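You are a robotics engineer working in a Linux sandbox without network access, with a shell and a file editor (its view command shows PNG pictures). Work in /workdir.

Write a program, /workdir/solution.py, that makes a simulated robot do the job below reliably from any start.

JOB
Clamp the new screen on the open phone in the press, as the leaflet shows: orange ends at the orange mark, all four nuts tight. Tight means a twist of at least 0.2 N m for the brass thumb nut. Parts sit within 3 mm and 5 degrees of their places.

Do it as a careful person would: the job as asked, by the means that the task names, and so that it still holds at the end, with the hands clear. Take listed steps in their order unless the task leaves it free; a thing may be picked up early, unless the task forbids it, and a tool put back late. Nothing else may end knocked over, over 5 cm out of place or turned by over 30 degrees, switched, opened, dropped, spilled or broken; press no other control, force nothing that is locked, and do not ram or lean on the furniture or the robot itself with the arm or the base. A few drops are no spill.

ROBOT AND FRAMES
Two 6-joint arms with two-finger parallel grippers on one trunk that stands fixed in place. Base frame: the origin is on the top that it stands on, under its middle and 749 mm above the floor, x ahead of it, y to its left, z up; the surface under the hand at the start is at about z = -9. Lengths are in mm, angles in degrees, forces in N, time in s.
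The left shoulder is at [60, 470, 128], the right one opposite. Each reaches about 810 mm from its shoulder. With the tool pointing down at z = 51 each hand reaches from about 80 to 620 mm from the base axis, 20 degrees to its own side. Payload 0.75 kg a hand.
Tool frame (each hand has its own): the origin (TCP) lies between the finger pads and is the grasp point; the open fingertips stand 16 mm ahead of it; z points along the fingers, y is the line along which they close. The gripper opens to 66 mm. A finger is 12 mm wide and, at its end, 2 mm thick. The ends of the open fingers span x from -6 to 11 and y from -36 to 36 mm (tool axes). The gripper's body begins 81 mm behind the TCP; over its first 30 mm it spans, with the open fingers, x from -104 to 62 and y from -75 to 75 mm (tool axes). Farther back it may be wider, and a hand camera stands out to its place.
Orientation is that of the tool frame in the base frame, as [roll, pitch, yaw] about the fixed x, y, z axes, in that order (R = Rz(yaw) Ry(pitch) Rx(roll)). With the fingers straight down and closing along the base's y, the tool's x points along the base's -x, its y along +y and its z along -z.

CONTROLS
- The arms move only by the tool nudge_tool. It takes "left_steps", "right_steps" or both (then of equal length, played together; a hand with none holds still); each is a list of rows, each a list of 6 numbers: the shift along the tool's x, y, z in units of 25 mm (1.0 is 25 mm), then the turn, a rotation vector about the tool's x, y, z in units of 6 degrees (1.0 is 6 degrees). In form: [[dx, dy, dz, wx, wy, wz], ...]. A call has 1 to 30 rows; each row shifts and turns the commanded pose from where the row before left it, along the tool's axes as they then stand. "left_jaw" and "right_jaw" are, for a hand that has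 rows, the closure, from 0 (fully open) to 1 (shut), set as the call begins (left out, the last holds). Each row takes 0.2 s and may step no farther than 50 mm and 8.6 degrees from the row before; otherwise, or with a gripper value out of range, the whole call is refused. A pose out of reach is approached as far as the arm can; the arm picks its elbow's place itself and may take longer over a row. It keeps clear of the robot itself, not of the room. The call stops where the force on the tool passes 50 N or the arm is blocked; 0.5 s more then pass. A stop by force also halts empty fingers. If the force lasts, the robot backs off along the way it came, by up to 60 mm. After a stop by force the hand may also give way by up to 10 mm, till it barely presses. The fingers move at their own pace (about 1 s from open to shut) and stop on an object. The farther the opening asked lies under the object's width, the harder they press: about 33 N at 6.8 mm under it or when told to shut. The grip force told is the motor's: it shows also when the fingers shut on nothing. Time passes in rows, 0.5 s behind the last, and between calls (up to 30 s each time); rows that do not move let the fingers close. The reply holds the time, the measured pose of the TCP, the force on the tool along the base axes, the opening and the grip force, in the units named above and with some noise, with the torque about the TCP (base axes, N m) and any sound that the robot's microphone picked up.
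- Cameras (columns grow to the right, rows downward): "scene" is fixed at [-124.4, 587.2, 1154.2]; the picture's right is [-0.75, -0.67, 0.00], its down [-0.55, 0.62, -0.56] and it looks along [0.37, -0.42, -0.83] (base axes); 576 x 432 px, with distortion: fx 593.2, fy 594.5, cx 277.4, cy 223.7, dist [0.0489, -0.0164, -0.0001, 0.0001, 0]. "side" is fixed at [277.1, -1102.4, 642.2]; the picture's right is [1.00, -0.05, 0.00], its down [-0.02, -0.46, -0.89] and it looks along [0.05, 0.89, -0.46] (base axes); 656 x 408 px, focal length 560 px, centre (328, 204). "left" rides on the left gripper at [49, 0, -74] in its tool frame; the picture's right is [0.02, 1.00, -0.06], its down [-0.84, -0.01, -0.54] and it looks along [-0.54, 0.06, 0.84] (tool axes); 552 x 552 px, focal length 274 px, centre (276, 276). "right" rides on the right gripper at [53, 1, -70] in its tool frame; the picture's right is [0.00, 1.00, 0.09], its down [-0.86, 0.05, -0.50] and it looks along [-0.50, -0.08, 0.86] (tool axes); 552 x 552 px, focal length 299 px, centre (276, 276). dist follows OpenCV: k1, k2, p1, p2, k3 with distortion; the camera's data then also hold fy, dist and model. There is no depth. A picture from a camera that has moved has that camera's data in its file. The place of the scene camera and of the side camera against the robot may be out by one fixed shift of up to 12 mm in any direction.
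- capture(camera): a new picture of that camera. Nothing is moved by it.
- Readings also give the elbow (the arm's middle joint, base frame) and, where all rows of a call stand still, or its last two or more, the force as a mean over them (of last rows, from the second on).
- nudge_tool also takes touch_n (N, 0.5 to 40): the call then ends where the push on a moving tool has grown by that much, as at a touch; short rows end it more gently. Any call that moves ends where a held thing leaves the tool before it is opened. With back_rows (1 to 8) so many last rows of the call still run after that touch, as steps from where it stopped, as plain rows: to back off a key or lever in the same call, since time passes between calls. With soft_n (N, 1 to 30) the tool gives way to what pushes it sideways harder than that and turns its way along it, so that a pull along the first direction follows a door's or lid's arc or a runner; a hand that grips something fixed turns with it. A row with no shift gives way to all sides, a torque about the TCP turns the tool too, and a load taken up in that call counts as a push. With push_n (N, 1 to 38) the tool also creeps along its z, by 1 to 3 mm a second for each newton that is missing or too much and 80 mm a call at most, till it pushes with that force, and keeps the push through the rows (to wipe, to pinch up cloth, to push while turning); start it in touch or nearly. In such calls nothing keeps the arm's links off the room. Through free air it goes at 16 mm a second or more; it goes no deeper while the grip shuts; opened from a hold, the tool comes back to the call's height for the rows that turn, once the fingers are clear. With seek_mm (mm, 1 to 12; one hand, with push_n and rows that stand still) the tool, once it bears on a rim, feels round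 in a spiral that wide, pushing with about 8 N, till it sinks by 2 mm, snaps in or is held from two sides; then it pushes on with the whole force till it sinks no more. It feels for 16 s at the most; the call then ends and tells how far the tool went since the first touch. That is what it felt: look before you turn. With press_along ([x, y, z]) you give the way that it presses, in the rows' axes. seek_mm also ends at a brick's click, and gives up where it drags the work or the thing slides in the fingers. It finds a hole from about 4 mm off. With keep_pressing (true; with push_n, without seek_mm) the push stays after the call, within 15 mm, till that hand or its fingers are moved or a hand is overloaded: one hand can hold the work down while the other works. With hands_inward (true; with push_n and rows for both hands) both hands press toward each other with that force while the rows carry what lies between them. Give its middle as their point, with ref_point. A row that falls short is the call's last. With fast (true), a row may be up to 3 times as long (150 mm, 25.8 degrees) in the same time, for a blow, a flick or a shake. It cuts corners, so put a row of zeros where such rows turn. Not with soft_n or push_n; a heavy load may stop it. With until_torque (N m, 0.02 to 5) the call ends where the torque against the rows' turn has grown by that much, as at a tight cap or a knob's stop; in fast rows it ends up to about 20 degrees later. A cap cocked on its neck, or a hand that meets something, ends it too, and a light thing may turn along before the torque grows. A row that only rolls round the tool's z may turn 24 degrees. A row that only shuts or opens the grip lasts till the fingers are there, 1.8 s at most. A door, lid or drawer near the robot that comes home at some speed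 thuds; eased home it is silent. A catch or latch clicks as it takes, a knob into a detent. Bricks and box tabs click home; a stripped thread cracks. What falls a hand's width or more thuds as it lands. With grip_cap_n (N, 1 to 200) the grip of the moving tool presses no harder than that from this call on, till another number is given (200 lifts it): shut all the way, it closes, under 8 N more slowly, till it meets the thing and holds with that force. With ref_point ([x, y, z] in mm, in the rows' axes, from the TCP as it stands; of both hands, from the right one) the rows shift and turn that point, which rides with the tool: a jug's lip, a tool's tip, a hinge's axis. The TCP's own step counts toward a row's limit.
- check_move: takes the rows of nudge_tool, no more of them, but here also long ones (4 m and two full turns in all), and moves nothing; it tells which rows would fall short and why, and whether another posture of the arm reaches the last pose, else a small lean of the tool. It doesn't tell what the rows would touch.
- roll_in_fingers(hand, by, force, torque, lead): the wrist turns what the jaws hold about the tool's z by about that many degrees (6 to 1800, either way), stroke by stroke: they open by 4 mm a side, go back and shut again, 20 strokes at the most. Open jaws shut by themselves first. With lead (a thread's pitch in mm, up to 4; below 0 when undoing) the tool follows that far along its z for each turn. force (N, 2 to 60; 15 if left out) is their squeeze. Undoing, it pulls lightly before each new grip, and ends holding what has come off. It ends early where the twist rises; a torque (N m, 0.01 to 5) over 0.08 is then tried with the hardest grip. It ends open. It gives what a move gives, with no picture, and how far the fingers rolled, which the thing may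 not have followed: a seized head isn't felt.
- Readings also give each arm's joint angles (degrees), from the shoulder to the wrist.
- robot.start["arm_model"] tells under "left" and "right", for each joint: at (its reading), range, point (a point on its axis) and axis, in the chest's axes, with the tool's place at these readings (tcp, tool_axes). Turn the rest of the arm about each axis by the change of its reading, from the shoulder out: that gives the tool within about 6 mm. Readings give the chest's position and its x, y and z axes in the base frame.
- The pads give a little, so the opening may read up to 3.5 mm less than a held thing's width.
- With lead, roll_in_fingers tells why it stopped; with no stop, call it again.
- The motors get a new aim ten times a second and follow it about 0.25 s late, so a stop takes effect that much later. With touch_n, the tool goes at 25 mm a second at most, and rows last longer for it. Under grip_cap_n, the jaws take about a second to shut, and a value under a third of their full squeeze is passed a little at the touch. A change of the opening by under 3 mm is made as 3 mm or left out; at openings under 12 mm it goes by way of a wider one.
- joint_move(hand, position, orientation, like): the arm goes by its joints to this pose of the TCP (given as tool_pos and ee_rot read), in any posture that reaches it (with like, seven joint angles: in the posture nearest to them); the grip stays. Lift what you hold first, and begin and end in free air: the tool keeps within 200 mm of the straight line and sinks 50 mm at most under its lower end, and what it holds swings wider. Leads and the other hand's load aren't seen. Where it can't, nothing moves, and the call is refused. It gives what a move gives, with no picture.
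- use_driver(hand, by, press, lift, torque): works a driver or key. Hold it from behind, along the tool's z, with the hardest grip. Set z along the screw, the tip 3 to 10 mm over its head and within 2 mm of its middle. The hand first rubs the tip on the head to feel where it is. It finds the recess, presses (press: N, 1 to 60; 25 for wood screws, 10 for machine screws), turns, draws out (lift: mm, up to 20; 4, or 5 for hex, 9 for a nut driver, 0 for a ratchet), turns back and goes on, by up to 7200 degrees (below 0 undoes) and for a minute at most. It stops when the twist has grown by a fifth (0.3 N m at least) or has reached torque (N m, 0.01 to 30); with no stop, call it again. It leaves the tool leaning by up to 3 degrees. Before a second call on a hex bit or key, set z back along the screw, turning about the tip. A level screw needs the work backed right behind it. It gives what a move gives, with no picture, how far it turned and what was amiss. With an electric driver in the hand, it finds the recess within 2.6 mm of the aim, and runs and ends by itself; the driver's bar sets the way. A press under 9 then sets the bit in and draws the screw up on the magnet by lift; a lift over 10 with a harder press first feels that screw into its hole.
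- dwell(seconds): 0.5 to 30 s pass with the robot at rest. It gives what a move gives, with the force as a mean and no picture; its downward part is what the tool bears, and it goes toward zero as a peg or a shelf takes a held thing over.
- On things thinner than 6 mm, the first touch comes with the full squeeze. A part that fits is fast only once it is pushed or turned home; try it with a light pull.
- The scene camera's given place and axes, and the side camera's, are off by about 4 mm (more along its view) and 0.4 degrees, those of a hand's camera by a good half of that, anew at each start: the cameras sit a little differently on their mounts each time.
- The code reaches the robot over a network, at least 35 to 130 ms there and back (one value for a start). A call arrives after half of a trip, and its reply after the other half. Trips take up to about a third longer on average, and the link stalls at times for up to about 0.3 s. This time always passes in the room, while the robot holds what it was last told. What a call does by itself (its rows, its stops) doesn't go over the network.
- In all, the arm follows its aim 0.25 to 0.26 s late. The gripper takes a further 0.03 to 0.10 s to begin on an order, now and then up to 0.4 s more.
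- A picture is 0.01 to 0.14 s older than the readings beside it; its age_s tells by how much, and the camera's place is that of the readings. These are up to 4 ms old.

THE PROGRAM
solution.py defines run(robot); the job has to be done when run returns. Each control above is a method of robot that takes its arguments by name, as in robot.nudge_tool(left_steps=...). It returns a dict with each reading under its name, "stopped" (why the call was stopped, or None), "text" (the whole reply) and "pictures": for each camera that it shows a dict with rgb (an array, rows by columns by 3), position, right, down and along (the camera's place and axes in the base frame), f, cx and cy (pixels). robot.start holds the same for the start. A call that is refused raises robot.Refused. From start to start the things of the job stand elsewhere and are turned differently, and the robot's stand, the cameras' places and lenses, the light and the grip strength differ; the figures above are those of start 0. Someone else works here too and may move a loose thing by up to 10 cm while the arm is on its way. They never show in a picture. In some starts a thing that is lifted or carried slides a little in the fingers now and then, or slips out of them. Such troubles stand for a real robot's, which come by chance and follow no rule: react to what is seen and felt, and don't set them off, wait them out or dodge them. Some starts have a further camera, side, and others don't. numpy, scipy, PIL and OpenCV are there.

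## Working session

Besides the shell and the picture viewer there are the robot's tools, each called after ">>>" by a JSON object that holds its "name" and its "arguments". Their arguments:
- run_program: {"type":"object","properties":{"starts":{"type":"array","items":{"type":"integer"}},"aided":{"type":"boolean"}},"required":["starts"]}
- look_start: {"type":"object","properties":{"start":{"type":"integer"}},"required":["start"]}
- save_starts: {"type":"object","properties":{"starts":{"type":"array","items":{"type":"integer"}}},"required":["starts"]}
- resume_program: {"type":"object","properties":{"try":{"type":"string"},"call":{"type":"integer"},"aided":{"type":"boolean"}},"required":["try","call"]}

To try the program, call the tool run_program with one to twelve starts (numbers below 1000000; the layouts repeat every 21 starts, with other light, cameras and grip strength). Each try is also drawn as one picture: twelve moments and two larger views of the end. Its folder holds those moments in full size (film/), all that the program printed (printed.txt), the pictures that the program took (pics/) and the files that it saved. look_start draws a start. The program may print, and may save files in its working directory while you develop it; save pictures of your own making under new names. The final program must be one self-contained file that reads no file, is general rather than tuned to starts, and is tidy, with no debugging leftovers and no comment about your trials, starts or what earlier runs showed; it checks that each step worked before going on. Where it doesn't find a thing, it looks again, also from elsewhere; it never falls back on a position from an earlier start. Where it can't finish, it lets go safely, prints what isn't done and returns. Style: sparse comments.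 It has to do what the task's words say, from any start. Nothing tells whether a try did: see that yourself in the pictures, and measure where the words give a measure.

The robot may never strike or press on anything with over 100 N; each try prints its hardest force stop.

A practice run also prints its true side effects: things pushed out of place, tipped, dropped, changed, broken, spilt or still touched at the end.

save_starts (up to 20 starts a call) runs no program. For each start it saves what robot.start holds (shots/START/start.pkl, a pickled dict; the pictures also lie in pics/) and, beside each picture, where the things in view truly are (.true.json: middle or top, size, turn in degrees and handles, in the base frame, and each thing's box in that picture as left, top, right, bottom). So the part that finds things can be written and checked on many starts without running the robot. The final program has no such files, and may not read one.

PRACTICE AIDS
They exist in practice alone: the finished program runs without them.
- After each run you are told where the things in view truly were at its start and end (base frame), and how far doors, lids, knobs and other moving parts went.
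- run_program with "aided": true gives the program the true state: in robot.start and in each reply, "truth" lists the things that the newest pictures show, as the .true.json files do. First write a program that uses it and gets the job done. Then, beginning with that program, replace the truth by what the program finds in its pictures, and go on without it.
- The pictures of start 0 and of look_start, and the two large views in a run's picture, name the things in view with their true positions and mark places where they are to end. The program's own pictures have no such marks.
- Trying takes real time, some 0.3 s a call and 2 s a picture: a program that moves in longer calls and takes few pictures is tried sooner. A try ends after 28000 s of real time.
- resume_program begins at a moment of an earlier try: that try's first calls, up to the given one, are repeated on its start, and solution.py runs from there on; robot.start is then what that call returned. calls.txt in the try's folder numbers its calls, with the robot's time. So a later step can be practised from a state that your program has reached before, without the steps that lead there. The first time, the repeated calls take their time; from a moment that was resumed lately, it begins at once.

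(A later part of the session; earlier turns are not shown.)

```bash
cd /workdir && cat src/i_job.py
```

```text
# ---------------------------------------------------------------- knowing what is where

SURVEY = {  # x, y, z, yaw, pitch
    "right": [(200, -200, 240, 0, 0), (270, -260, 240, -85, 0), (330, -250, 240, 0, 0), (410, -160, 230, 0, 15),
              (380, -20, 230, 10, 10), (270, -60, 220, 60, 5)],
    "left": [(420, 330, 230, 0, 20), (350, 400, 240, 0, 0), (260, 380, 240, -45, -10), (110, 250, 240, -90, -10),
             (150, 180, 240, -70, 5), (240, 220, 240, 0, 0), (380, 150, 230, 0, 10), (280, 100, 220, -60, 5)]}
BASE_VIEWS = [(0, 0, 230), (0, 25, 200), (80, 12, 210), (-80, 12, 210), (-150, 25, 200)]  # turn, lean, distance
CLOSE_VIEWS = [(-100, 0, 200), (0, 15, 190), (100, 0, 200)]
KIT_Y = (-345, 510)  # other kits lie beyond
TIGHT = 0.2  # N m


class Lost(Trouble):
    """A part, or else the base, is not where it was."""

    def __init__(self, part=None):
        super().__init__(f"the {(part.kind if part else PRESS).name} is not where it was")
        self.part = part


class Moved(Trouble):
    """A part was seen in a new place."""


class Bench:
    def __init__(self, robot):
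        self.arms = [Arm(robot, "right"), Arm(robot, "left")]
        self.world = World(self.arms)
        self.arm = self.spot = None
        self.load = self.held = self.grasped = None  # the part in the hand; its pose there, now and at first
        self.parts, self.hints, self.rest, self.clutter = [], [], [], []
        self.searches = collections.Counter()

    @property
    def scale(self):
        return self.world.scale

    @property
    def base(self):
        return self.world.pose(self.spot)

    def seat_pose(self, kind, index, like=None):
        """A seat, turned as near to the pose `like` as the part's symmetry allows."""
        seat = SEATS[kind][index]
        T = self.base @ pose(seat[:3, 3] * self.scale, seat[:3, :3])
        return T if like is None else T @ pose(yaw=kind.period * round(yaw_of(inv(T) @ like) / kind.period))

    def of_kind(self, kind):
        return [part for part in self.parts if part.kind is kind]

    def missing(self, kind):
        return len(self.of_kind(kind)) < len(SEATS[kind])

    def free_seats(self, kind):
        return [i for i in range(len(SEATS[kind])) if all(part.seat != i for part in self.of_kind(kind))]

    def things(self):
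        return [Part(PRESS, self.base)] + self.parts + self.clutter

    def in_the_way(self, T, skip=None):
        """The base and the parts that may hide something at T."""
        return [(PRESS.shape, self.base)] + [
            (part.kind.shape, self.arm.tool() @ self.held if part is self.load else part.T) for part in self.parts
            if part is not skip and (part is self.load or norm((part.T - T)[:2, 3]) < 130)]

    # ---- moving about

    def floor(self, p, hang=17.0):
        """The lowest safe height of the tool over a point."""
        gap = footprint_gap(PRESS, self.base, self.scale, p) if self.spot else 0
        tops = [apply(part.T, part.kind.corners(self.scale))[:, 2].max() + 15 for part in self.parts + self.clutter
                if part is not self.load and norm(part.T[:2, 3] - p[:2]) < 105 + part.kind.size[:2].max() / 2]
        return hang + max(tops + [self.world.table + np.interp(gap, [85, 130], [88, 48]) * self.scale])

    def park(self, arm):
        arm.travel(tool_down([300, -470 * arm.sign, 230], 0), self.floor, 40)

    def use(self, arm):
        if arm is not self.arm:
            self.park(self.arms[1 - self.arms.index(arm)])
            self.arm = arm

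    def view_of(self, point, turn, lean, distance):
        """A picture of a point from a side and distance; None if the arm cannot take it."""
        arm = self.arm
        out = unit((point - arm.chain.shoulder) * [1, 1, 0])
        upright = tool_down(point, np.degrees(np.arctan2(out[1], out[0])) + turn)[:3, :3]
        for extra in range(0, 40, 4):
            R = rot(np.cross(out, Z) * (lean + extra)) @ upright
            T = pose(arm.clear(point - R @ (arm.mount[:3, 3] + np.array([-0.33, 0, 0.94]) * distance), self.floor), R)
            if arm.margin(T) > 3:
                try:
                    arm.travel(T, self.floor, 40)
                except Trouble:
                    break
                return arm.look()
        return None

    def look_around(self):
        views = []
        for arm in sorted(self.arms, key=lambda arm: arm is not self.arm):
            self.use(arm)
            arm.jaws(OPEN)
            for x, y, z, yaw, pitch in SURVEY[arm.side]:
                shift = np.random.uniform(-1, 1, 2) * 20 * bool(self.spot)
                try:
                    arm.travel(tool_down([x, y, z + shift[0]], yaw + shift[1], pitch), self.floor, 40)
                except Trouble:
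                    continue
                views.append(arm.look())
        return views

    # ---- the base

    def move_base(self, T):
        for part in self.parts:
            if part.seat is not None:
                part.T = pose([*T[:2, 3], self.world.table], yaw=yaw_of(T)) @ inv(self.base) @ part.T
        self.spot = Spot(*T[:2, 3], yaw_of(T))

    def find_base(self, views):
        fits = [fit for view in views for fit in scan(view, PRESS, self.world.table, self.scale, 5)]
        if fits:
            self.move_base(max(fits, key=lambda fit: fit.rating ** 3 * fit.count).T)
        return bool(fits)

    def calibrate(self):
        """Look at the base from several sides with each arm, to learn where the hands truly are."""
        for arm in sorted(self.arms, key=lambda arm: arm is not self.arm):
            self.use(arm)
            for attempt in range(3):
                seen = []
                for turn, lean, distance in BASE_VIEWS:
                    view = self.view_of(self.base[:3, 3] + 15 * Z, turn + 20 * attempt, lean, distance)
                    fit = examine(view, PRESS, self.base, self.scale, 30, 9, loose=4) if view else Fit(self.base)
                    dbg('calib', arm.side, round(fit.score, 2), round(float(fit.rating), 2))
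                    if fit.score > 0.42:
                        fit = fit_shape([view], PRESS.shape, fit.T, self.scale, [5, 5, 8, 4, 4, 4], 2)
                        seen.append(Sighting(self.spot, view, fit, self.scale))
                        self.world.sightings.append(seen[-1])
                        self.world.solve()
                    elif view:
                        self.find_base([view])
                dbg('misfit', np.array([s.misfit for s in seen]), self.world.table, self.scale)
                if sum(sighting.misfit < 25 and sighting.spot is self.spot for sighting in seen) >= 4:
                    break
                self.world.sightings = [sighting for sighting in self.world.sightings if sighting not in seen]
                self.world.solve()
                self.move_base(self.base)
            else:
                return False
        return True

    def track_base(self, view, anew=False):
        """Measure the loose base again, as this arm sees it from here; tells how far it has moved."""
        others, before = self.in_the_way(self.base)[1:], self.base
        fit = examine(view, PRESS, before, self.scale, 3, 0, others)
        for shift, turn, enough in ((18, 12, 0.5), (60, 24, 0.4)):
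            if fit.score < enough:
                fit = best_of([fit, examine(view, PRESS, before, self.scale, shift, turn, others)])
        change = untwist(inv(before) @ fit.T)
        dbg('base', round(fit.score, 2), round(float(fit.rating), 2), round(fit.count), change)
        if fit.score < 0.33 + 0.1 * (norm(change[:2]) > 6):
            raise Lost()
        if anew or norm(change[:2]) > 1.5 or abs(change[5]) > 0.7:
            self.spot = Spot(*fit.T[:2, 3], yaw_of(fit.T))
        self.world.sightings.append(Sighting(self.spot, view, fit, self.scale))
        self.world.solve(3)
        view.T = view.arm.camera(view.q)
        for part in self.parts:
            if part.seat is not None:
                part.T = self.base @ inv(before) @ part.T
        return norm(change[:2]) + abs(change[5])

    # ---- the parts

    def take_stock(self, views):
        """Find the parts that are missing; doubtful finds become hints."""
        for view in views:
            view.T = view.arm.camera(view.q)
        room, rated = find_carton([view for view in views if view.arm.side == "left"], self.world.table), []
        self.clutter = [Part(*room)] if room else self.clutter
        for kind in filter(self.missing, SEATS):
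            z, guesses = self.world.table + kind.lift * self.scale, []
            for fit in sorted((fit for view in views for fit in scan(view, kind, z, self.scale)), key=lambda fit: -fit.rating):
                T = pose([*fit.T[:2, 3], z], yaw=yaw_of(fit.T))
                if KIT_Y[0] < T[1, 3] < KIT_Y[1] and all(
                        norm((T - other)[:2, 3]) > 7 or abs(wrap(yaw_of(inv(T) @ other), kind.period)) > 20 for other in guesses):
                    guesses.append(T)
            rated += [(support(views, kind, T, self.scale), kind, T) for T in guesses[:20]]
        self.hints = []
        for rating, kind, T in sorted(rated, key=lambda item: -item[0]):
            gaps = [footprint_gap(thing.kind, thing.T, self.scale, T[:3, 3]) for thing in self.things()]
            if self.missing(kind):
                dbg('stock', kind.name, f'{rating:.2f} {T[0, 3]:.0f},{T[1, 3]:.0f},{yaw_of(T):.0f}', round(min(gaps)))
                if rating > 0.42 and min(gaps) > min(kind.size[:2]) / 2 - 6:
                    self.parts.append(Part(kind, T))
                elif all(norm((T - hint.T)[:2, 3]) > 50 for hint in self.hints + self.parts if hint.kind is kind):
                    self.hints.append(Part(kind, T))
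        self.rest = self.rest or self.slots_of_rest()

    def slots_of_rest(self):
        """Phone, screen and plate lie in a row, so two of them tell where the third is."""
        row = [next((part.T for part in self.of_kind(kind)), None) for kind in (PHONE, SCREEN, PLATE)]
        found = [T for T in row if T is not None]
        if len(found) == 2:
            k = [T is None for T in row].index(True)
            a, b = (T[:3, 3] for T in found)
            found.append(pose(a + (b - a) * (-1, 0.5, 2)[k], found[0][:3, :3]))
            self.hints.insert(0, Part((PHONE, SCREEN, PLATE)[k], found[-1]))
        return [T[:3, 3] for T in found]

    def forget(self, part):
        self.parts.remove(part)
        self.hints.insert(0, part)

    def inspect(self, part):
        """Look closely from three sides for a part that may lie near its last pose."""
        kind, table = part.kind, self.world.table
        for attempt in range(4):
            point = np.r_[part.T[:2, 3], min(part.T[2, 3], table + 30)]
            self.use(min(self.arms, key=lambda arm: abs(norm((point - arm.chain.shoulder)[:2]) - 380) - 40 * (arm is self.arm)))
            self.arm.jaws(OPEN, rows=1)
            views = [self.view_of(point, turn + 25 * attempt, lean, distance) for turn, lean, distance in CLOSE_VIEWS]
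            views = [view for view in views if view]
            if footprint_gap(PRESS, self.base, self.scale, point) < 30:
                for view in views:
                    with contextlib.suppress(Lost):
                        self.track_base(view)
            twins = [kind.middle(twin.T, self.scale) for twin in self.of_kind(kind)]
            fit = hunt(views, kind, part.T, self.scale, table, self.in_the_way(part.T), twins)
            dbg('HUNT', kind.name, np.array([fit.rating, fit.score, fit.worst, fit.count]), keep_hunt(self, views, part, fit))
            if fit.rating < 0.25:
                return
            before, part.T, part.seat = part.T, resting(kind, fit.T), None
            plausible = tilt_of(part.T) < 20 or (attempt and part.T[:3, 2] @ before[:3, 2] > 0.9)
            if plausible and norm((part.T - before)[:2, 3]) < 70 and fit.rating > 0.5 - 0.06 * attempt:
                self.parts.append(part)
                self.accept(part)
                return

    def find(self, kind):
        """Follow the hints to missing parts of a kind; failing that, look everywhere again."""
        for hint in [hint for hint in self.hints if hint.kind is kind][:5]:
            self.hints.remove(hint)
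            if self.missing(kind):
                self.inspect(hint)
        if self.missing(kind):
            self.searches[kind] += 1
            self.take_stock(self.look_around())

    def locate(self, part):
        """Bring a part's pose up to date from a new picture."""
        view, kind, others = self.arm.look(), part.kind, self.in_the_way(part.T, part)
        best = examine(view, kind, part.T, self.scale, 7, 6, others)
        if best.rating < 0.55:
            taken = [other for other in self.things() if other is not part]
            fits = [fit for fit in scan(view, kind, part.T[2, 3], self.scale) if norm((fit.T - part.T)[:2, 3]) < 130
                    and all(footprint_gap(other.kind, other.T, self.scale, fit.T[:3, 3]) > 0 for other in taken)]
            fits = [fit for fit in fits if fit.rating > 0.5 and tilt_of(part.T) < 4]
            other = best_of(fits + [examine(view, kind, part.T, self.scale, 16, 9, others)])
            best = other if other.rating > best.rating + 0.05 else best
        change = untwist(inv(part.T) @ best.T) * [1, 1, 1, 1, 1, kind is not NUT]
        dbg('locate', kind.name, round(best.score, 2), round(float(best.rating), 2), round(best.count), change)
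        if best.rating < 0.3:
            raise Lost(part)
        part.T = resting(kind, best.T, part.T)
        if norm(change[:2]) > 14 or abs(wrap(change[5], kind.period)) > 10:
            raise Moved(f"the {kind.name} has been moved")

    def track_load(self, view):
        """Measure how the part sits in the fingers; it may have slid or swung there."""
        kind, tool = self.load.kind, self.arm.tool()
        pivot, expected = tool @ PADS, tool @ (self.held if self.grasped is None else self.grasped)
        others = self.in_the_way(expected, self.load)
        freedom = [1, 1, 1, 1, 1, 0.05 if kind is NUT and abs(self.held[2, 2]) > 0.9 else 1]

        def fit_from(T, sigma):
            return rate([view], kind, fit_shape([view], kind.shape, T, self.scale, np.multiply(sigma, freedom), 5, others, pivot=pivot), self.scale)

        def doubted(fit):
            return fit.rating - 0.06 - min(0.12, 0.015 * norm(rotvec(inv(expected) @ fit.T)))

        best = fit_from(expected, [1.2, 1.5, 1, 1, 1, 1.5] if self.grasped is None else 0.5)
        swings = [pivot @ twist([0, 0, 0, 0, swing, 0]) @ inv(pivot) @ tool @ self.held for swing in (0, 7, -7, 16, -16)]
        slid = max((fit_from(T, [3, 2, 3, 2, 5, 2]) for swung in swings
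                    for T in [swung] + view.search(kind.shape, swung, self.scale, 10, step=1, others=others, count=2)), key=doubted)
        dbg('load', np.array([best.rating, slid.rating]), round(best.count), untwist(inv(pivot) @ best.T @ inv(expected) @ pivot), *([] if doubted(slid) <= best.rating else ['SLID', untwist(inv(pivot) @ slid.T @ inv(expected) @ pivot)]), self.arm.width)
< truncated lines 290-373 >
...rm.glide(self.arm.within_reach(raised(here, max(5, self.carry_floor(here[:3, 3]) - here[2, 3]))), 10)

    def tool_for(self, goal):
        return self.arm.within_reach(goal @ inv(self.held))

    def miss(self, goal):
        return untwist(inv(goal) @ self.arm.tool() @ self.held)

    def let_go(self):
        arm = self.arm
        if self.load:
            self.load.T = arm.tool() @ self.held
        self.load = None
        arm.jaws(arm.width + 8)
        here = arm.tool()
        height = max(20, self.floor(here[:3, 3]) - here[2, 3])
        arm.glide(arm.within_reach(here @ pose(-Z * height)), 10)

    def set_down(self, goal):
        arm, part = self.arm, self.load
        arm.travel(self.tool_for(raised(goal, 50)), self.carry_floor, 20)
        with contextlib.suppress(Trouble):
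            self.track_load(arm.look())
        arm.glide(self.tool_for(raised(goal, 6)))
        arm.settle(self.tool_for(raised(goal, 5)), 1, 3, height=1)
        arm.glide(self.tool_for(raised(goal, part.kind.drop - 1)), 3, exact=False)
        self.let_go()
        part.T = resting(part.kind, part.T, ground=apply(goal, part.kind.corners(self.scale))[:, 2].min())

    def hover(self, goal, height):
        """Carry the load over its seat, and follow the base if that has been moved."""
        for _ in range(3):
            self.arm.travel(self.tool_for(raised(goal(), height)), self.carry_floor, 20)
            if self.track(True) < 6:
                break

    def line_up(self, goal, height):
        """Hold the part a little above its seat, true to the base as last seen."""
        arm, below = self.arm, height - self.miss(goal())[2]
        if below > 2:
            arm.glide(arm.within_reach(raised(arm.tool(), below + 3)), 5)
            self.track()
        arm.glide(self.tool_for(raised(goal(), height + 1)), 8)
        self.track()
        arm.settle(self.tool_for(raised(goal(), height)))
        dbg('lined up', self.miss(goal()), true_miss(self.load.kind, goal()))

    def wiggle(self, goal, radius):
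        """Circle the held part round a pose while it bears down."""
        arm, path = self.arm, []
        for k in range(17):
            swing = pose(rot(Z * 45 * k) @ X * radius * (k < 16), yaw=0.5 * radius * np.sin(k * np.pi / 8))
            path.append(arm.nearby(self.tool_for(goal @ swing), arm.q))
        arm.follow(path, exact=False)

    def insert(self, part, index, way):
        kind, guide = part.kind, part.kind.guide * self.scale

        def goal():
            return self.seat_pose(kind, index, way.goal)

        def sunk_to(height):
            self.track()
            miss = self.miss(goal())
            dbg('down', round(height, 1), miss, self.arm.reply[self.arm.side + '_wrist_force'], true_miss(kind, goal()))
            return miss[2] < height + 1.5 and norm(miss[3:5]) < 2.5

        self.hover(goal, self.world.table + HOVER * self.scale - goal()[2, 3])
        for attempt in range(4):
            self.line_up(goal, guide + 3)
            for height in sorted({max(kind.drop, guide - 7), kind.drop}, reverse=True):
                self.arm.glide(self.tool_for(raised(goal(), height - 1.3)), 2.5, exact=False)
                if not sunk_to(height):
                    self.wiggle(raised(goal(), height - 1.3), 1.2 + 0.5 * attempt)
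                    if not sunk_to(height):
                        break
            else:
                if kind is not PLATE or norm(self.miss(goal())[:2]) < 1 + 0.3 * attempt:
                    self.let_go()
                    part.seat = index
                    self.arm.jaws(OPEN, rows=3)
                    return self.confirm([part], self.arm.look())
        raise Trouble(f"the {kind.name} does not go into its seat")

    def confirm(self, parts, view):
        """Make sure that parts lie in their seats."""
        self.track_base(view)
        for part in parts:
            seat = self.seat_pose(part.kind, part.seat, part.T)
            fit = examine(view, part.kind, seat, self.scale, 3, 3, self.in_the_way(part.T, part), 0.5)
            dbg('CONFIRM', part.kind.name, round(float(fit.rating), 2), untwist(inv(seat) @ fit.T), true_miss(part.kind, seat))
            part.T, part.seat = fit.T, None
            if fit.rating < 0.35 or not self.accept(part):
                raise Lost(part)

    # ---- nuts

    def bear_on(self, goal):
        """Move the load slowly while it touches the work; a stop by force only ends the move."""
        with contextlib.suppress(Trouble):
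            self.arm.glide(self.tool_for(goal), 1.5, exact=False)

    def feel_for_stud(self, goal):
        """Rub the nut to and fro on the stud's tip; once it stops following the hand, tells where it is caught."""
        arm, places = self.arm, []
        for k in range(9):
            self.bear_on(pose(rot(Z * 135 * k) @ X * 3) @ goal)
            places.append((arm.tool() @ self.held)[:3, 3])
            dbg('feel', (places[-1] - goal[:3, 3]).round(1), arm.reply[arm.side + '_wrist_force'][2], true_miss(NUT, goal))
            if k > 1 and all(norm((a - b)[:2]) < 2.2 for a, b in itertools.combinations(places[-3:], 2)):
                return pose(np.mean(places[-3:], 0), goal[:3, :3])
        return None

    def start_nut(self, nut, index, way):
        arm = self.arm

        def goal():
            seat = self.seat_pose(NUT, index, way.goal)
            return pose(seat[:3, 3], (seat @ way.grip @ self.held)[:3, :3])

        self.hover(goal, 24)
        for attempt in range(3):
            self.line_up(goal, 9)
            if abs(self.held[2, 2]) < np.cos(8 * DEG) or abs(self.held[0, 3] - 2) > 7:
                raise Trouble("the nut has shifted in the fingers")
            self.bear_on(raised(goal(), -1))
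            caught = self.feel_for_stud(raised(goal(), -1.5 - 0.7 * attempt))
            dbg('nut down', self.miss(goal()), true_miss(NUT, goal()), caught is not None)
            if caught is not None:
                break
        else:
            raise Trouble("the nut does not go onto its stud")
        nut.T, nut.seat, nut.wound, self.load = pose(caught[:3, 3]), index, 0.0, None
        turns = np.arange(0, 160 - arm.rolled(), 7.5)
        arm.follow([arm.joints(self.tool_for(raised(turned(caught, -turn), -2))) for turn in turns], exact=False)

    def nut_grip(self, nut, heading, offset):
        return self.arm.within_reach(tool_down(nut.T[:3, 3] + 18.5 * Z, heading) @ pose(-offset * X))

    def regrip(self, nut, firm):
        """Let go, wind the wrist back, look where the nut is and take it again; tells the hand's heading."""
        arm, width = self.arm, NUT.size[0] * self.scale
        arm.jaws(2 * width, rows=3)
        arm.roll(-160 - arm.rolled())
        heading, view = yaw_of(arm.tool() @ pose(R=POINT_DOWN)), arm.look()
        fit = best_of(examine(view, NUT, nut.T, self.scale, shift, 0, (), 1.5) for shift in (5, 15))
        dbg('regrip', nut.wound, round(float(fit.rating), 2), (fit.T - nut.T)[:3, 3], round(tilt_of(fit.T), 1), round(fit.T[2, 3] - self.seat_pose(NUT, nut.seat)[2, 3], 1), true_miss(NUT, nut.T))
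        if fit.rating < 0.3 or tilt_of(fit.T) > 8:
            raise Lost(nut)
        nut.T = pose([*fit.T[:2, 3], max(fit.T[2, 3], self.world.table + BAR_TOP * self.scale)])
        arm.settle(self.nut_grip(nut, heading, 2 * firm), 0.6, 4, height=0.6)
        arm.jaws(0, FULL_GRIP if firm else 20, 5)
        if abs(arm.width - width + 1.5) > 3.5:
            raise Lost(nut)
        return heading

    def firm_stroke(self, nut, free, careful):
        """Turn about the stud in steps; tells the twists met beyond the `free` ones of running down."""
        arm, heading, hard = self.arm, self.regrip(nut, True), []
        width = arm.width
        while arm.rolled() < (160 if hard else 105) and len(hard) < 9 and max(hard, default=0) < TIGHT + 0.16:
            angle = 5 if hard or (careful and arm.rolled() < -110) else 20
            steps = np.linspace(heading, heading - angle, angle // 7 + 2)[1:]
            arm.follow([arm.nearby(self.nut_grip(nut, step, 2), arm.q) for step in steps], exact=False, rest=3)
            heading, torque = steps[-1], arm.reply[arm.side + "_torque"][2]
            slipping = arm.width < width - 1.9 or norm((arm.tool() - self.nut_grip(nut, heading, 2))[:2, 3]) > 5
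            if hard or slipping or torque > np.median(free) + 0.14:
                hard.append(torque - np.median(free))
            else:
                free += [torque] * (angle > 5)
                nut.wound += angle
            if slipping:
                break
        dbg('stroke', nut.wound, np.array(free[-6:]), np.array(hard), arm.width, round(arm.rolled()), round(np.median(free), 2))
        return hard

    def tighten(self, nut):
        """Run the nut down and turn it until, in two grips, it has resisted by more than the twist asked for."""
        arm, free, peaks = self.arm, [0.07] * 3, []
        while nut.wound < 900:
            self.regrip(nut, False)
            if nut.wound < 600:
                arm.glide(raised(arm.tool(), -1.5), exact=False)
            arm.roll(320)
            nut.wound += 320
        while nut.wound < 3600 and len(peaks) < 6 and sum(peak > TIGHT + 0.12 for peak in peaks) < 2:
            peaks += sorted(self.firm_stroke(nut, free, bool(peaks)))[-1:]
        nut.tight = sum(peak > TIGHT + 0.03 for peak in peaks) > 1
        self.let_go()
        if not nut.tight:
            raise Trouble("a nut does not get tight")

    def go_on_with(self, nut):
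        """Return to a nut that is on its stud but not yet tight."""
        way = self.planner().best_way(nut, nut.T)
        if way.arm is None:
            raise Lost(nut)
        nut.failed.append(way.key)
        self.approach(nut, way)
        nut.wound = min(nut.wound, 900)
        self.tighten(nut)

    # ---- the order of work

    def next_move(self, kind):
        """Match the loose parts of a kind to its free seats; no seat means a stop on the table."""
        loose, planner = [part for part in self.of_kind(kind) if part.seat is None], self.planner()
        for part in loose:
            if tilt_of(part.T) > 60 and kind.holds:
                return part, None, planner.best_tumble(part)
        ways = {(part, i): planner.best_way(part, self.seat_pose(kind, i)) for part in loose for i in self.free_seats(kind)}
        pairs = min((list(zip(loose, order)) for order in itertools.permutations(self.free_seats(kind))),
                    key=lambda pairs: sum(min(ways[pair].cost, 70) for pair in pairs))
        part, index = min(pairs, key=lambda pair: (footprint_gap(PRESS, self.base, self.scale, pair[0].T[:3, 3]) > 20, ways[pair].cost))
        way = ways[part, index]
        detour = 70 if kind.lift else 25
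        if way.cost > detour + 5:
            stopover = planner.best_stopover(part, self.seat_pose(kind, index))
            dbg('stopover', way.cost, stopover.cost)
            if stopover.cost + detour < way.cost:
                return part, None, stopover
        return part, index, way

    def step(self, kind):
        """Bring one part of a kind nearer to its place."""
        if not self.free_seats(kind):
            return self.go_on_with(min(self.of_kind(NUT), key=lambda nut: (nut.tight, len(nut.failed))))
        part, index, way = self.next_move(kind)
        if way.arm is None:
            raise Lost(part)
        dbg('=== MOVE', kind.name, part.T[:3, 3], round(tilt_of(part.T)), index, way.arm.side, way.key[1:], round(way.cost, 1), SPY.t)
        part.failed.append(way.key)
        try:
            self.pick(part, way)
        except Moved:
            part.failed = []
            raise
        if index is None:
            self.set_down(way.goal)
        elif kind is NUT:
            self.start_nut(part, index, way)
            self.tighten(part)
        else:
            self.insert(part, index, way)
        part.failed = []
        if kind is NEST and not self.free_seats(NEST):
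            self.confirm(self.of_kind(BED) + self.of_kind(NEST), self.view_of(self.base[:3, 3], 0, 5, 230) or self.arm.look())

    def back_off(self):
        """Get the hand empty and clear after something went wrong."""
        arm, part = self.arm, self.load
        if part:
            arm.jaws(0, part.kind.squeeze, 7)
        if part and arm.width > 3:
            with contextlib.suppress(Trouble):
                self.lift()
                return self.set_down(self.lay_by(part))
        if self.load:
            self.forget(part)
        self.let_go()

    def lay_by(self, part):
        """Where to put the load down: where it came from if that is sound, or else on a free spot."""
        now = self.arm.tool() @ self.held
        goals = [resting(part.kind, turned(pose(spot, now[:3, :3]), turn), ground=spot[2])
                 for spot in self.planner().free_spots(part) for turn in (0, 60, -60, 120, -120)]
        if tilt_of(part.T) < 1 and footprint_gap(PRESS, self.base, self.scale, part.T[:3, 3]) > 10:
            goals.insert(0, part.T)
        return max(goals, key=lambda goal: min(3, *(self.arm.margin(raised(goal, dz) @ inv(self.held)) for dz in (0, 50))))

    def undone(self):
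        return [kind for kind, seats in SEATS.items() if sum(part.done for part in self.of_kind(kind)) < len(seats)]

    def get_ready(self):
        for _ in range(3):
            views = self.look_around()
            if self.find_base(views) and self.calibrate():
                return self.take_stock(views)
        raise Trouble("the press base was not found")

    def work(self):
        self.get_ready()
        steps = collections.Counter()
        while self.undone():
            kind = self.undone()[0]
            steps[kind] += 1
            if self.missing(kind) and self.searches[kind] > 3:
                raise Trouble(f"a {kind.name} was not found")
            if steps[kind] > 20 + 8 * len(SEATS[kind]):
                raise Trouble(f"a {kind.name} could not be fitted")
            try:
                (self.find if self.missing(kind) else self.step)(kind)
            except Trouble as trouble:
                dbg('TROUBLE', trouble)
                with contextlib.suppress(Trouble):
                    self.recover(trouble)

    def recover(self, trouble):
        for _ in range(3):
            with contextlib.suppress(Trouble):
                self.back_off()
                break
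        if isinstance(trouble, Lost) and trouble.part:
            self.forget(trouble.part)
        elif isinstance(trouble, Lost):
            self.find_base(self.look_around())


def run(robot):
    job = Job(robot)
    try:
        job.work()
    except Trouble as trouble:
        print(f"Stopped, as {trouble}. Not done: {', '.join(kind.name for kind in job.undone())}.")
    if job.arm:
        with contextlib.suppress(Trouble):
            job.park(job.arm)
```

```bash
cd /workdir && sed -n 288,376p src/i_job.py
```

```text
                    for T in [swung] + view.search(kind.shape, swung, self.scale, 10, step=1, others=others, count=2)), key=doubted)
        dbg('load', np.array([best.rating, slid.rating]), round(best.count), untwist(inv(pivot) @ best.T @ inv(expected) @ pivot), *([] if doubted(slid) <= best.rating else ['SLID', untwist(inv(pivot) @ slid.T @ inv(expected) @ pivot)]), self.arm.width)
        if doubted(slid) > best.rating:
            best, self.grasped = slid, None
        if best.rating < 0.22:
            raise Trouble(f"the {kind.name} cannot be made out in the hand")
        self.held = inv(tool) @ best.T
        if self.grasped is None:
            self.grasped = self.held

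    def track(self, anew=False):
        view = self.arm.look()
        moved = self.track_base(view, anew)
        self.track_load(view)
        return moved

    def accept(self, part):
        """Count a part as in place if it is."""
        for index in self.free_seats(part.kind):
            miss = untwist(inv(self.seat_pose(part.kind, index, part.T)) @ part.T)
            if part.kind is NUT:
                seated = norm(miss[:2]) < 3.5 and -12 < miss[2] < 4 and tilt_of(part.T) < 10
            else:
                seated = norm(miss[:2]) < (1.9 if part.kind is PLATE else 2.5) and abs(miss[2]) < 2.2 and norm(miss[3:]) < 3.5
            if seated:
                part.seat = index
        return part.seat is not None


# ---------------------------------------------------------------- the job

class Job(Bench):
    def planner(self):
        return Planner(self.world, self.things(), self.rest)

    # ---- taking and placing

    def approach(self, part, way):
        """Bring the open fingers round a part, looking at it on the way."""
        arm, kind = way.arm, part.kind
        self.use(arm)
        arm.jaws(opening_for(way.width), rows=1)
        clear = (kind.size[2] - kind.tips[2]) * self.scale + 5
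        if tilt_of(part.T) > 60:
            clear = 19 - apply(inv(way.grip), kind.corners(self.scale))[:, 2].min()

        def above(height):
            return arm.within_reach(part.T @ way.lean @ way.grip @ pose(-Z * height))

        arm.travel(max((above(clear + gap) for gap in (90, 70, 50, 30)), key=lambda T: min(0, arm.margin(T))), self.floor, 30)
        self.locate(part)
        arm.glide(above(clear + 30), 20)
        self.locate(part)
        for _ in range(3):
            aimed = above(clear)
            arm.glide(aimed)
            arm.settle(aimed, 0.7, 3)
            self.locate(part)
            if norm((inv(arm.tool()) @ above(clear))[:2, 3]) < 2:
                break
        arm.settle(above(clear), 0.5 if way.width > 50 else 1.2, 5)
        arm.glide(above(0), 5)
        arm.settle(above(0), 0.8, 5, height=1)
        dbg('at grasp', untwist(inv(above(0)) @ arm.tool()), arm.reply[arm.side + '_wrist_force'])
        if (inv(arm.tool()) @ above(0))[2, 3] > 2.5:
            raise Trouble(f"the fingers do not get round the {kind.name}")

    def pick(self, part, way):
        self.approach(part, way)
        arm = self.arm
        arm.jaws(0, part.kind.squeeze, 7)
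        dbg('width', arm.width, round(way.width, 1), arm.reply[arm.side + '_grasp_force'])
        if not way.width - 5.5 < arm.width < way.width + 2.5:
            raise Trouble(f"the grip missed the {part.kind.name}")
        self.load, self.held, self.grasped = part, inv(arm.tool()) @ part.T @ way.lean, None
        part.seat = None
        self.lift()
        self.track_load(arm.look())

    def carry_floor(self, p):
        tool = self.arm.tool()
        return self.floor(p, max(17, tool[2, 3] - apply(tool @ self.held, self.load.kind.corners(self.scale))[:, 2].min()))

    def lift(self):
        here = self.arm.tool()
        self.arm.glide(self.arm.within_reach(raised(here, max(5, self.carry_floor(here[:3, 3]) - here[2, 3]))), 10)

    def tool_for(self, goal):
        return self.arm.within_reach(goal @ inv(self.held))
```

```bash
cd /workdir && cat src/b_shape.py src/b_tparts.py
```

```text
# ---------------------------------------------------------------- shapes of the parts

def outline(length, width, radius=0.0, at=(0, 0)):
    """Counter-clockwise corner points of a rounded rectangle."""
    pts = []
    for k, (sx, sy) in enumerate([(1, 1), (-1, 1), (-1, -1), (1, -1)]):
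        for a in np.linspace(90 * k, 90 * k + 90, 4 if radius else 1) * DEG:
            pts.append([sx * (length / 2 - radius) + radius * np.cos(a),
                        sy * (width / 2 - radius) + radius * np.sin(a)])
    return np.array(pts) + at


def circle(radius, at=(0, 0), n=16):
    a = np.arange(n) * 2 * np.pi / n
    return np.c_[np.cos(a), np.sin(a)] * radius / np.cos(np.pi / n) + at


def level(pts, z):
    return np.c_[pts, np.full(len(pts), float(z))]


class Shape:
    """Edge samples of a part, and convex solids that tell which of them are hidden.

    crease: how much an edge counts where both its faces are in view.
    """

    def __init__(self, spacing, crease=1.0):
        self.spacing, self.crease = spacing, crease
        self.rows = np.zeros((0, 13))
        self.rounds, self.solids, self.planes = [], [], []

    def line(self, a, b, n1, n2, weight=1.0):
        a, b = np.array(a, float), np.array(b, float)
        n = max(1, int(norm(b - a) / self.spacing + 0.37))
        pts = a + np.outer((np.arange(n) + 0.5) / n, b - a)
        rest = np.tile(np.r_[unit(b - a), n1, n2, weight], (n, 1))
        self.rows = np.vstack([self.rows, np.c_[pts, rest]])

    def loop(self, pts, z, face=Z, walled=False, weight=1.0):
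        pts = level(pts, z)
        for a, b in zip(pts, np.roll(pts, -1, 0)):
            self.line(a, b, face, np.cross(unit(b - a), Z) if walled else face, weight)

    def solid(self, pts):
        self.solids.append(np.array(pts, float))
        self.planes.append(np.unique(ConvexHull(pts).equations.round(4), axis=0))

    def prism(self, pts, z0, z1, top=1.0, foot=0.5, upright=0.0):
        self.solid(np.vstack([level(pts, z0), level(pts, z1)]))
        if top:
            self.loop(pts, z1, Z, True, top)
        if foot:
            self.loop(pts, z0, -Z, True, foot)
        if upright:
            normals = np.cross(unit(level(np.roll(pts, -1, 0) - pts, 0)), Z)
            for p, n1, n2 in zip(pts, normals, np.roll(normals, 1, 0)):
                self.line([*p, z0], [*p, z1], n1, n2, upright)

    def cylinder(self, at, radius, z0, z1, top=1.0, foot=0.5, side=1.0, n=16):
        self.prism(circle(radius, at, n), z0, z1, top, foot)
        count = max(1, int((z1 - z0) / 2.5 + 0.37))
        for z in z0 + (np.arange(count) + 0.5) / count * (z1 - z0):
            self.rounds.append([*at, z, radius, side])

    def samples(self, eye):
        """All edge points, their tangents and weights; those facing away weigh nothing."""
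        pts, tangent, n1, n2, weight = np.split(self.rows, [3, 6, 9, 12], axis=1)
        sight = unit(eye - pts)
        first, second = (n1 * sight).sum(1) > 0.1, (n2 * sight).sum(1) > 0.1
        weight = weight[:, 0] * np.where(first & second & ((n1 * n2).sum(1) < 0.5), self.crease, first | second)
        if self.rounds:
            axis, radius, side = np.split(np.array(self.rounds), [3, 4], axis=1)
            flat = (eye - axis) * [1, 1, 0]
            c = np.minimum(radius / (norm(flat, axis=1, keepdims=True) + 1e-6), 1)
            mid = axis + unit(flat) * radius * c
            off = np.cross(Z, unit(flat)) * radius * np.sqrt(1 - c * c)
            side = side[:, 0] * (c[:, 0] < 0.8) * np.minimum(1, 1.5 * norm(unit(eye - axis)[:, :2], axis=1))
            pts = np.vstack([pts, mid + off, mid - off])
            tangent = np.vstack([tangent, np.tile(Z, (2 * len(mid), 1))])
            weight = np.r_[weight, side, side]
        return pts, tangent, weight

    def side_of(self, pts):
        x, y = (pts[:, :2] / self.rows[:, :2].max(0)).T
        return 2 * (x > y) + (x > -y)

    def hides(self, eye, pts, grow=-0.25):
        hidden = np.zeros(len(pts), bool)
        for planes in self.planes:
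            start = pts @ planes[:, :3].T + planes[:, 3] - grow
            slope = (eye - pts) @ planes[:, :3].T
            slope[np.abs(slope) < 1e-9] = 1e-9
            t = -start / slope
            enter = np.where(slope < 0, t, 0).max(1).clip(0)
            leave = np.where(slope > 0, t, 1).min(1).clip(None, 1)
            hidden |= enter < leave
        return hidden

    def distance(self, pts):
        return np.min([(pts @ planes[:, :3].T + planes[:, 3]).max(1) for planes in self.planes])


DECK, POST_TOP, BAR_TOP, STUD_TOP = 12.0, 44.2, 53.7, 63.3
STUDS = [(38.25 * a, 47.3 * b) for a in (-1, 1) for b in (-1, 1)]


def press_shape():
    s = Shape(4)
    s.prism(outline(179.6, 123.8, 5), 0, DECK - 0.15, foot=0.2)
    s.loop(outline(8.2, 58.8, 1, (83.75, 0)), DECK)
    s.loop(outline(51.6, 8.8, 0, (0, -52.15)), DECK)
    for x, y in STUDS:
        a, b = np.sign([x, y])
        s.cylinder((x, y), 7, DECK, POST_TOP, top=0.6, foot=0.2, side=0.5)
        s.cylinder((x, y), 2.8, POST_TOP, STUD_TOP, top=0.3, foot=0, side=0.5, n=8)
        s.cylinder((55.35 * a, 17.1 * b), 2.1, DECK, 18.1, top=0.6, foot=0.3, side=0.6, n=8)
        s.prism(outline(9.6, 2, 0, (17.7 * a, 19.5 * b)), DECK, 13.1, top=0.3, foot=0.3)
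        if b > 0:
            s.prism(outline(2, 41, 0, (23.55 * a, 0)), DECK, 13.1, top=0.3, foot=0.3)
    return s


def nest_shape():
    s = Shape(2.5)
    s.prism(outline(25, 70), 0, 7.7, top=0, foot=0.7, upright=1)
    s.line([-12.5, -35, 7.7], [-12.5, 35, 7.7], Z, -X, 0.7)
    s.solid([[x, y, z] for y in (-35, 35) for x, z in [(12.5, 7.7), (12.5, 29), (5.1, 29), (3.1, 25.6), (3.1, 7.7)]])
    s.loop(outline(7.4, 70, 0, (8.8, 0)), 29, Z, True)
    for z in (7.7, 25.6):
        s.line([3.1, -29.7, z], [3.1, 29.7, z], -X, -X, 0.3)
    for a in (-1, 1):
        profile = [(35, 7.7), (35, 29), (31.7, 29), (29.7, 25.6), (29.7, 7.7)]
        s.solid([[x, a * y, z] for x in (-10.6, 3.1) for y, z in profile])
        s.loop(outline(13.7, 3.3, 0, (-3.75, 33.35 * a)), 29, Z, True)
        s.line([12.5, 35 * a, 7.7], [12.5, 35 * a, 29], X, a * Y)
        s.line([-10.6, 35 * a, 7.7], [-10.6, 35 * a, 29], -X, a * Y)
        s.line([-10.6, 29.7 * a, 7.7], [-10.6, 29.7 * a, 25.6], -X, -a * Y, 0.5)
        s.loop(circle(3.4, (-4.55, 17 * a), 12), 7.7, weight=0.7)
    return s


def slab_shape(length, width, height, radius, top=1.0, foot=0.5, prints=(), crease=1.0):
    s = Shape(2.5 if length > 60 else 1.5, crease)
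    s.prism(outline(length, width, radius), 0, height, top, foot)
    for pts in prints:
        s.loop(pts, height)
    return s


def phone_shape():
    s = slab_shape(124, 58, 7, 8, top=0, foot=0.1, prints=[
        outline(120.3, 54.3, 6.5), outline(12.3, 44.4, 2, (51.8, 0))])
    for pts in [[(-44, 25), (-44, 11.3), (39.8, 11.3), (39.8, 25)], [(44, 7.3), (22.3, 7.3), (22.3, -23.3), (44, -23.3)],
                [(-5.5, 13), (-5.5, 23)], [(13.3, 13), (13.3, 23)]]:
        for a, b in zip(pts, pts[1:]):
            s.line([*a, 7], [*b, 7], Z, Z)
    return s


def screen_shape():
    return slab_shape(123.3, 57.5, 2.5, 7, prints=[outline(12, 44.5, 2, (54, 0)), outline(31.4, 13.2, 0, (-34.25, -14.15))])


def bar_shape():
    s = Shape(2)
    s.prism(outline(17.8, 115.9), 0, 8.8, foot=0.7, upright=1)
    for y in (-47.25, 47.25):
        s.loop(circle(3.65, (0, y)), 8.8)
    return s


def nut_shape():
    s = Shape(2, crease=0.2)
    s.cylinder((0, 0), 13.25, 4.9, 13.0, top=0, foot=0.8, n=32)
    s.loop(circle(13.2, n=40), 13.5, Z, True)
    s.loop(circle(3.3), 13.9)
    s.cylinder((0, 0), 6.6, 0, 4.9, top=0, foot=1.5, side=0.5)
    s.loop(circle(3.7), 0, -Z, weight=1.5)
    return s


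def finger_shape(opening):
    s = Shape(2)
    for a in (-1, 1):
        def at(*pts):
            return (np.array(pts) + [0.75, opening / 2, 0]) * [1, a, 1]
        far, near, outer = at([-1.3, 0, 14.5], [8.65, 0, 14.5], [8.65, 1.35, 14.5])
        ends = at([-14.3, 2.1, -40], [19.9, 0, -30], [19.9, 13.95, -30])
        for p, q, weight in [(far, near, 3), (near, outer, 2), (far, ends[0], 1), (near, ends[1], 0.3), (outer, ends[2], 1)]:
            s.line(p, q, -Z, -Z, weight)
        s.solids.append(at([-2, 0, 15], [9, 0, 15], [9, 1.6, 15], [-20, 1, -60], [28, 0, -60], [28, 23, -60]))
        s.solids.append(at(*itertools.product((-24, 20), (-6, 25), (-58, -80))))
    return s


class Kind:
    """A sort of part.

    period: the turn that leaves it looking the same; face: the height of its plainest outline;
    paint: patches on that face (colour, length, width, x, y); grips: hand's yaw -> width held;
    tips: where the fingertips go; guide: how deep its seat is; drop: how far above it is let go;
    lift: how high it is laid out; holds: (closing axis, point) by which it is stood up again.
    """

    def __init__(self, name, shape, size, period, paint, grips=None, tips=(0, 0, 1.8), guide=0.0, drop=0.0,
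                 lift=0.0, face=None, squeeze=20, holds=()):
        self.name, self.shape, self.size, self.period = name, shape, np.array(size, float), period
        self.paint, self.face, self.grips, self.tips = paint, face or size[2], grips, np.array(tips, float)
        self.guide, self.drop, self.lift, self.squeeze, self.holds = guide, drop, lift, squeeze, holds
        self.faces = {"nut": [Z, -Z, X], "nest": [Z, -Z, X, -X, Y, -Y], "bar": [Z, X, -X]}.get(name, [Z])

    def corners(self, scale):
        return np.vstack(self.shape.solids) * scale

    def middle(self, T, scale):
        return apply(T, Z * self.size[2] * scale / 2)


def carton(size):
    rims = [("navy", size[0] - 12, 4, 0, side * (size[1] / 2 - 7)) for side in (-1, 1)]
    return Kind("carton", slab_shape(*size, 1), size, 180, rims)


CARTON_SIZES = [(147, 94, 72), (147, 72, 94), (94, 72, 147)]
RIBS, FULL_GRIP = 11.0, 200
PRESS = Kind("press base", press_shape(), (180, 124, STUD_TOP), 360,
             [("grey", 150, 110, 0, 0), ("orange", 4, 50, 83.75, 0)], face=DECK)
BED = Kind("bed", slab_shape(43.8, 35.9, 7.8, 3, foot=0.8, crease=0.35), (44, 36, 8), 180, [("red", 36, 28, 0, 0)],
           {0: 36, 180: 36, 90: 44, 270: 44}, (0, 0, 2.2), guide=1.2)
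NEST = Kind("nest", nest_shape(), (25, 70, 29), 360, [("blue", 14, 60, 3, 0)],
            {90: 9.4, 270: 9.4}, (7.8, 0, 12), guide=6, face=12, holds=[(X, (0, 0, 4)), (Z, (7, 0, 14.5))])
PHONE = Kind("phone", phone_shape(), (124, 58, 7), 360,
             [("black", 70, 30, -16, -8), ("orange", 7, 36, 51.8, 0), ("board", 30, 8, -25, 18)],
             {0: 58, 180: 58}, (0, 0, -1), guide=20.5, lift=RIBS)
SCREEN = Kind("screen", screen_shape(), (124, 58, 2.5), 360,
              [("black", 56, 48, 14, 0), ("orange", 7, 36, 54, 0), ("grey", 26, 9, -34.25, -14.15)],
              {0: 58, 180: 58}, (0, 0, -1.8), guide=13.5, drop=1, lift=RIBS)
PAD = Kind("pad", slab_shape(122.9, 56.8, 7.8, 6.7), (123, 57, 8), 180, [("green", 110, 48, 0, 0)],
           {0: 57, 180: 57}, guide=11, drop=2, squeeze=8)
PLATE = Kind("plate", slab_shape(123, 57.4, 5.9, 6.8, foot=0.2), (123, 57.4, 6), 180, [("plain", 108, 44, 0, 0)],
             {0: 57.4, 180: 57.4}, (0, 0, 0), guide=3, lift=RIBS)
BAR = Kind("bar", bar_shape(), (18, 116, 9), 180, [("black", 11, 108, 0, 0)], {90: 18, 270: 18}, guide=18.5,
           holds=[(Z, (0, 0, 4.5))])
NUT = Kind("nut", nut_shape(), (27, 27, 14), 30, [("brass", 17, 17, 0, 0)], {yaw: 27 for yaw in range(0, 360, 30)},
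           squeeze=FULL_GRIP, holds=[(rot(Z * yaw) @ Y, (0, 0, 9)) for yaw in range(0, 180, 30)])

SEATS = {  # in the leaflet's order; +x is the orange end of the base, the phone and the screen
    BED: [pose([0, 0, 12.7])],
    NEST: [pose([59.9, 0, 12.7]), pose([-59.9, 0, 12.7], yaw=180)],
    PHONE: [pose([0, 0, 21])],
    SCREEN: [pose([0, 0, 28.1])],
    PAD: [pose([0, 0, 30.7])],
    PLATE: [pose([0, 0, 38])],
    BAR: [pose([x, 0, 44.9]) for x in (-38.25, 38.25)],
    NUT: [pose([x, y, STUD_TOP]) for x, y in STUDS],
}
```

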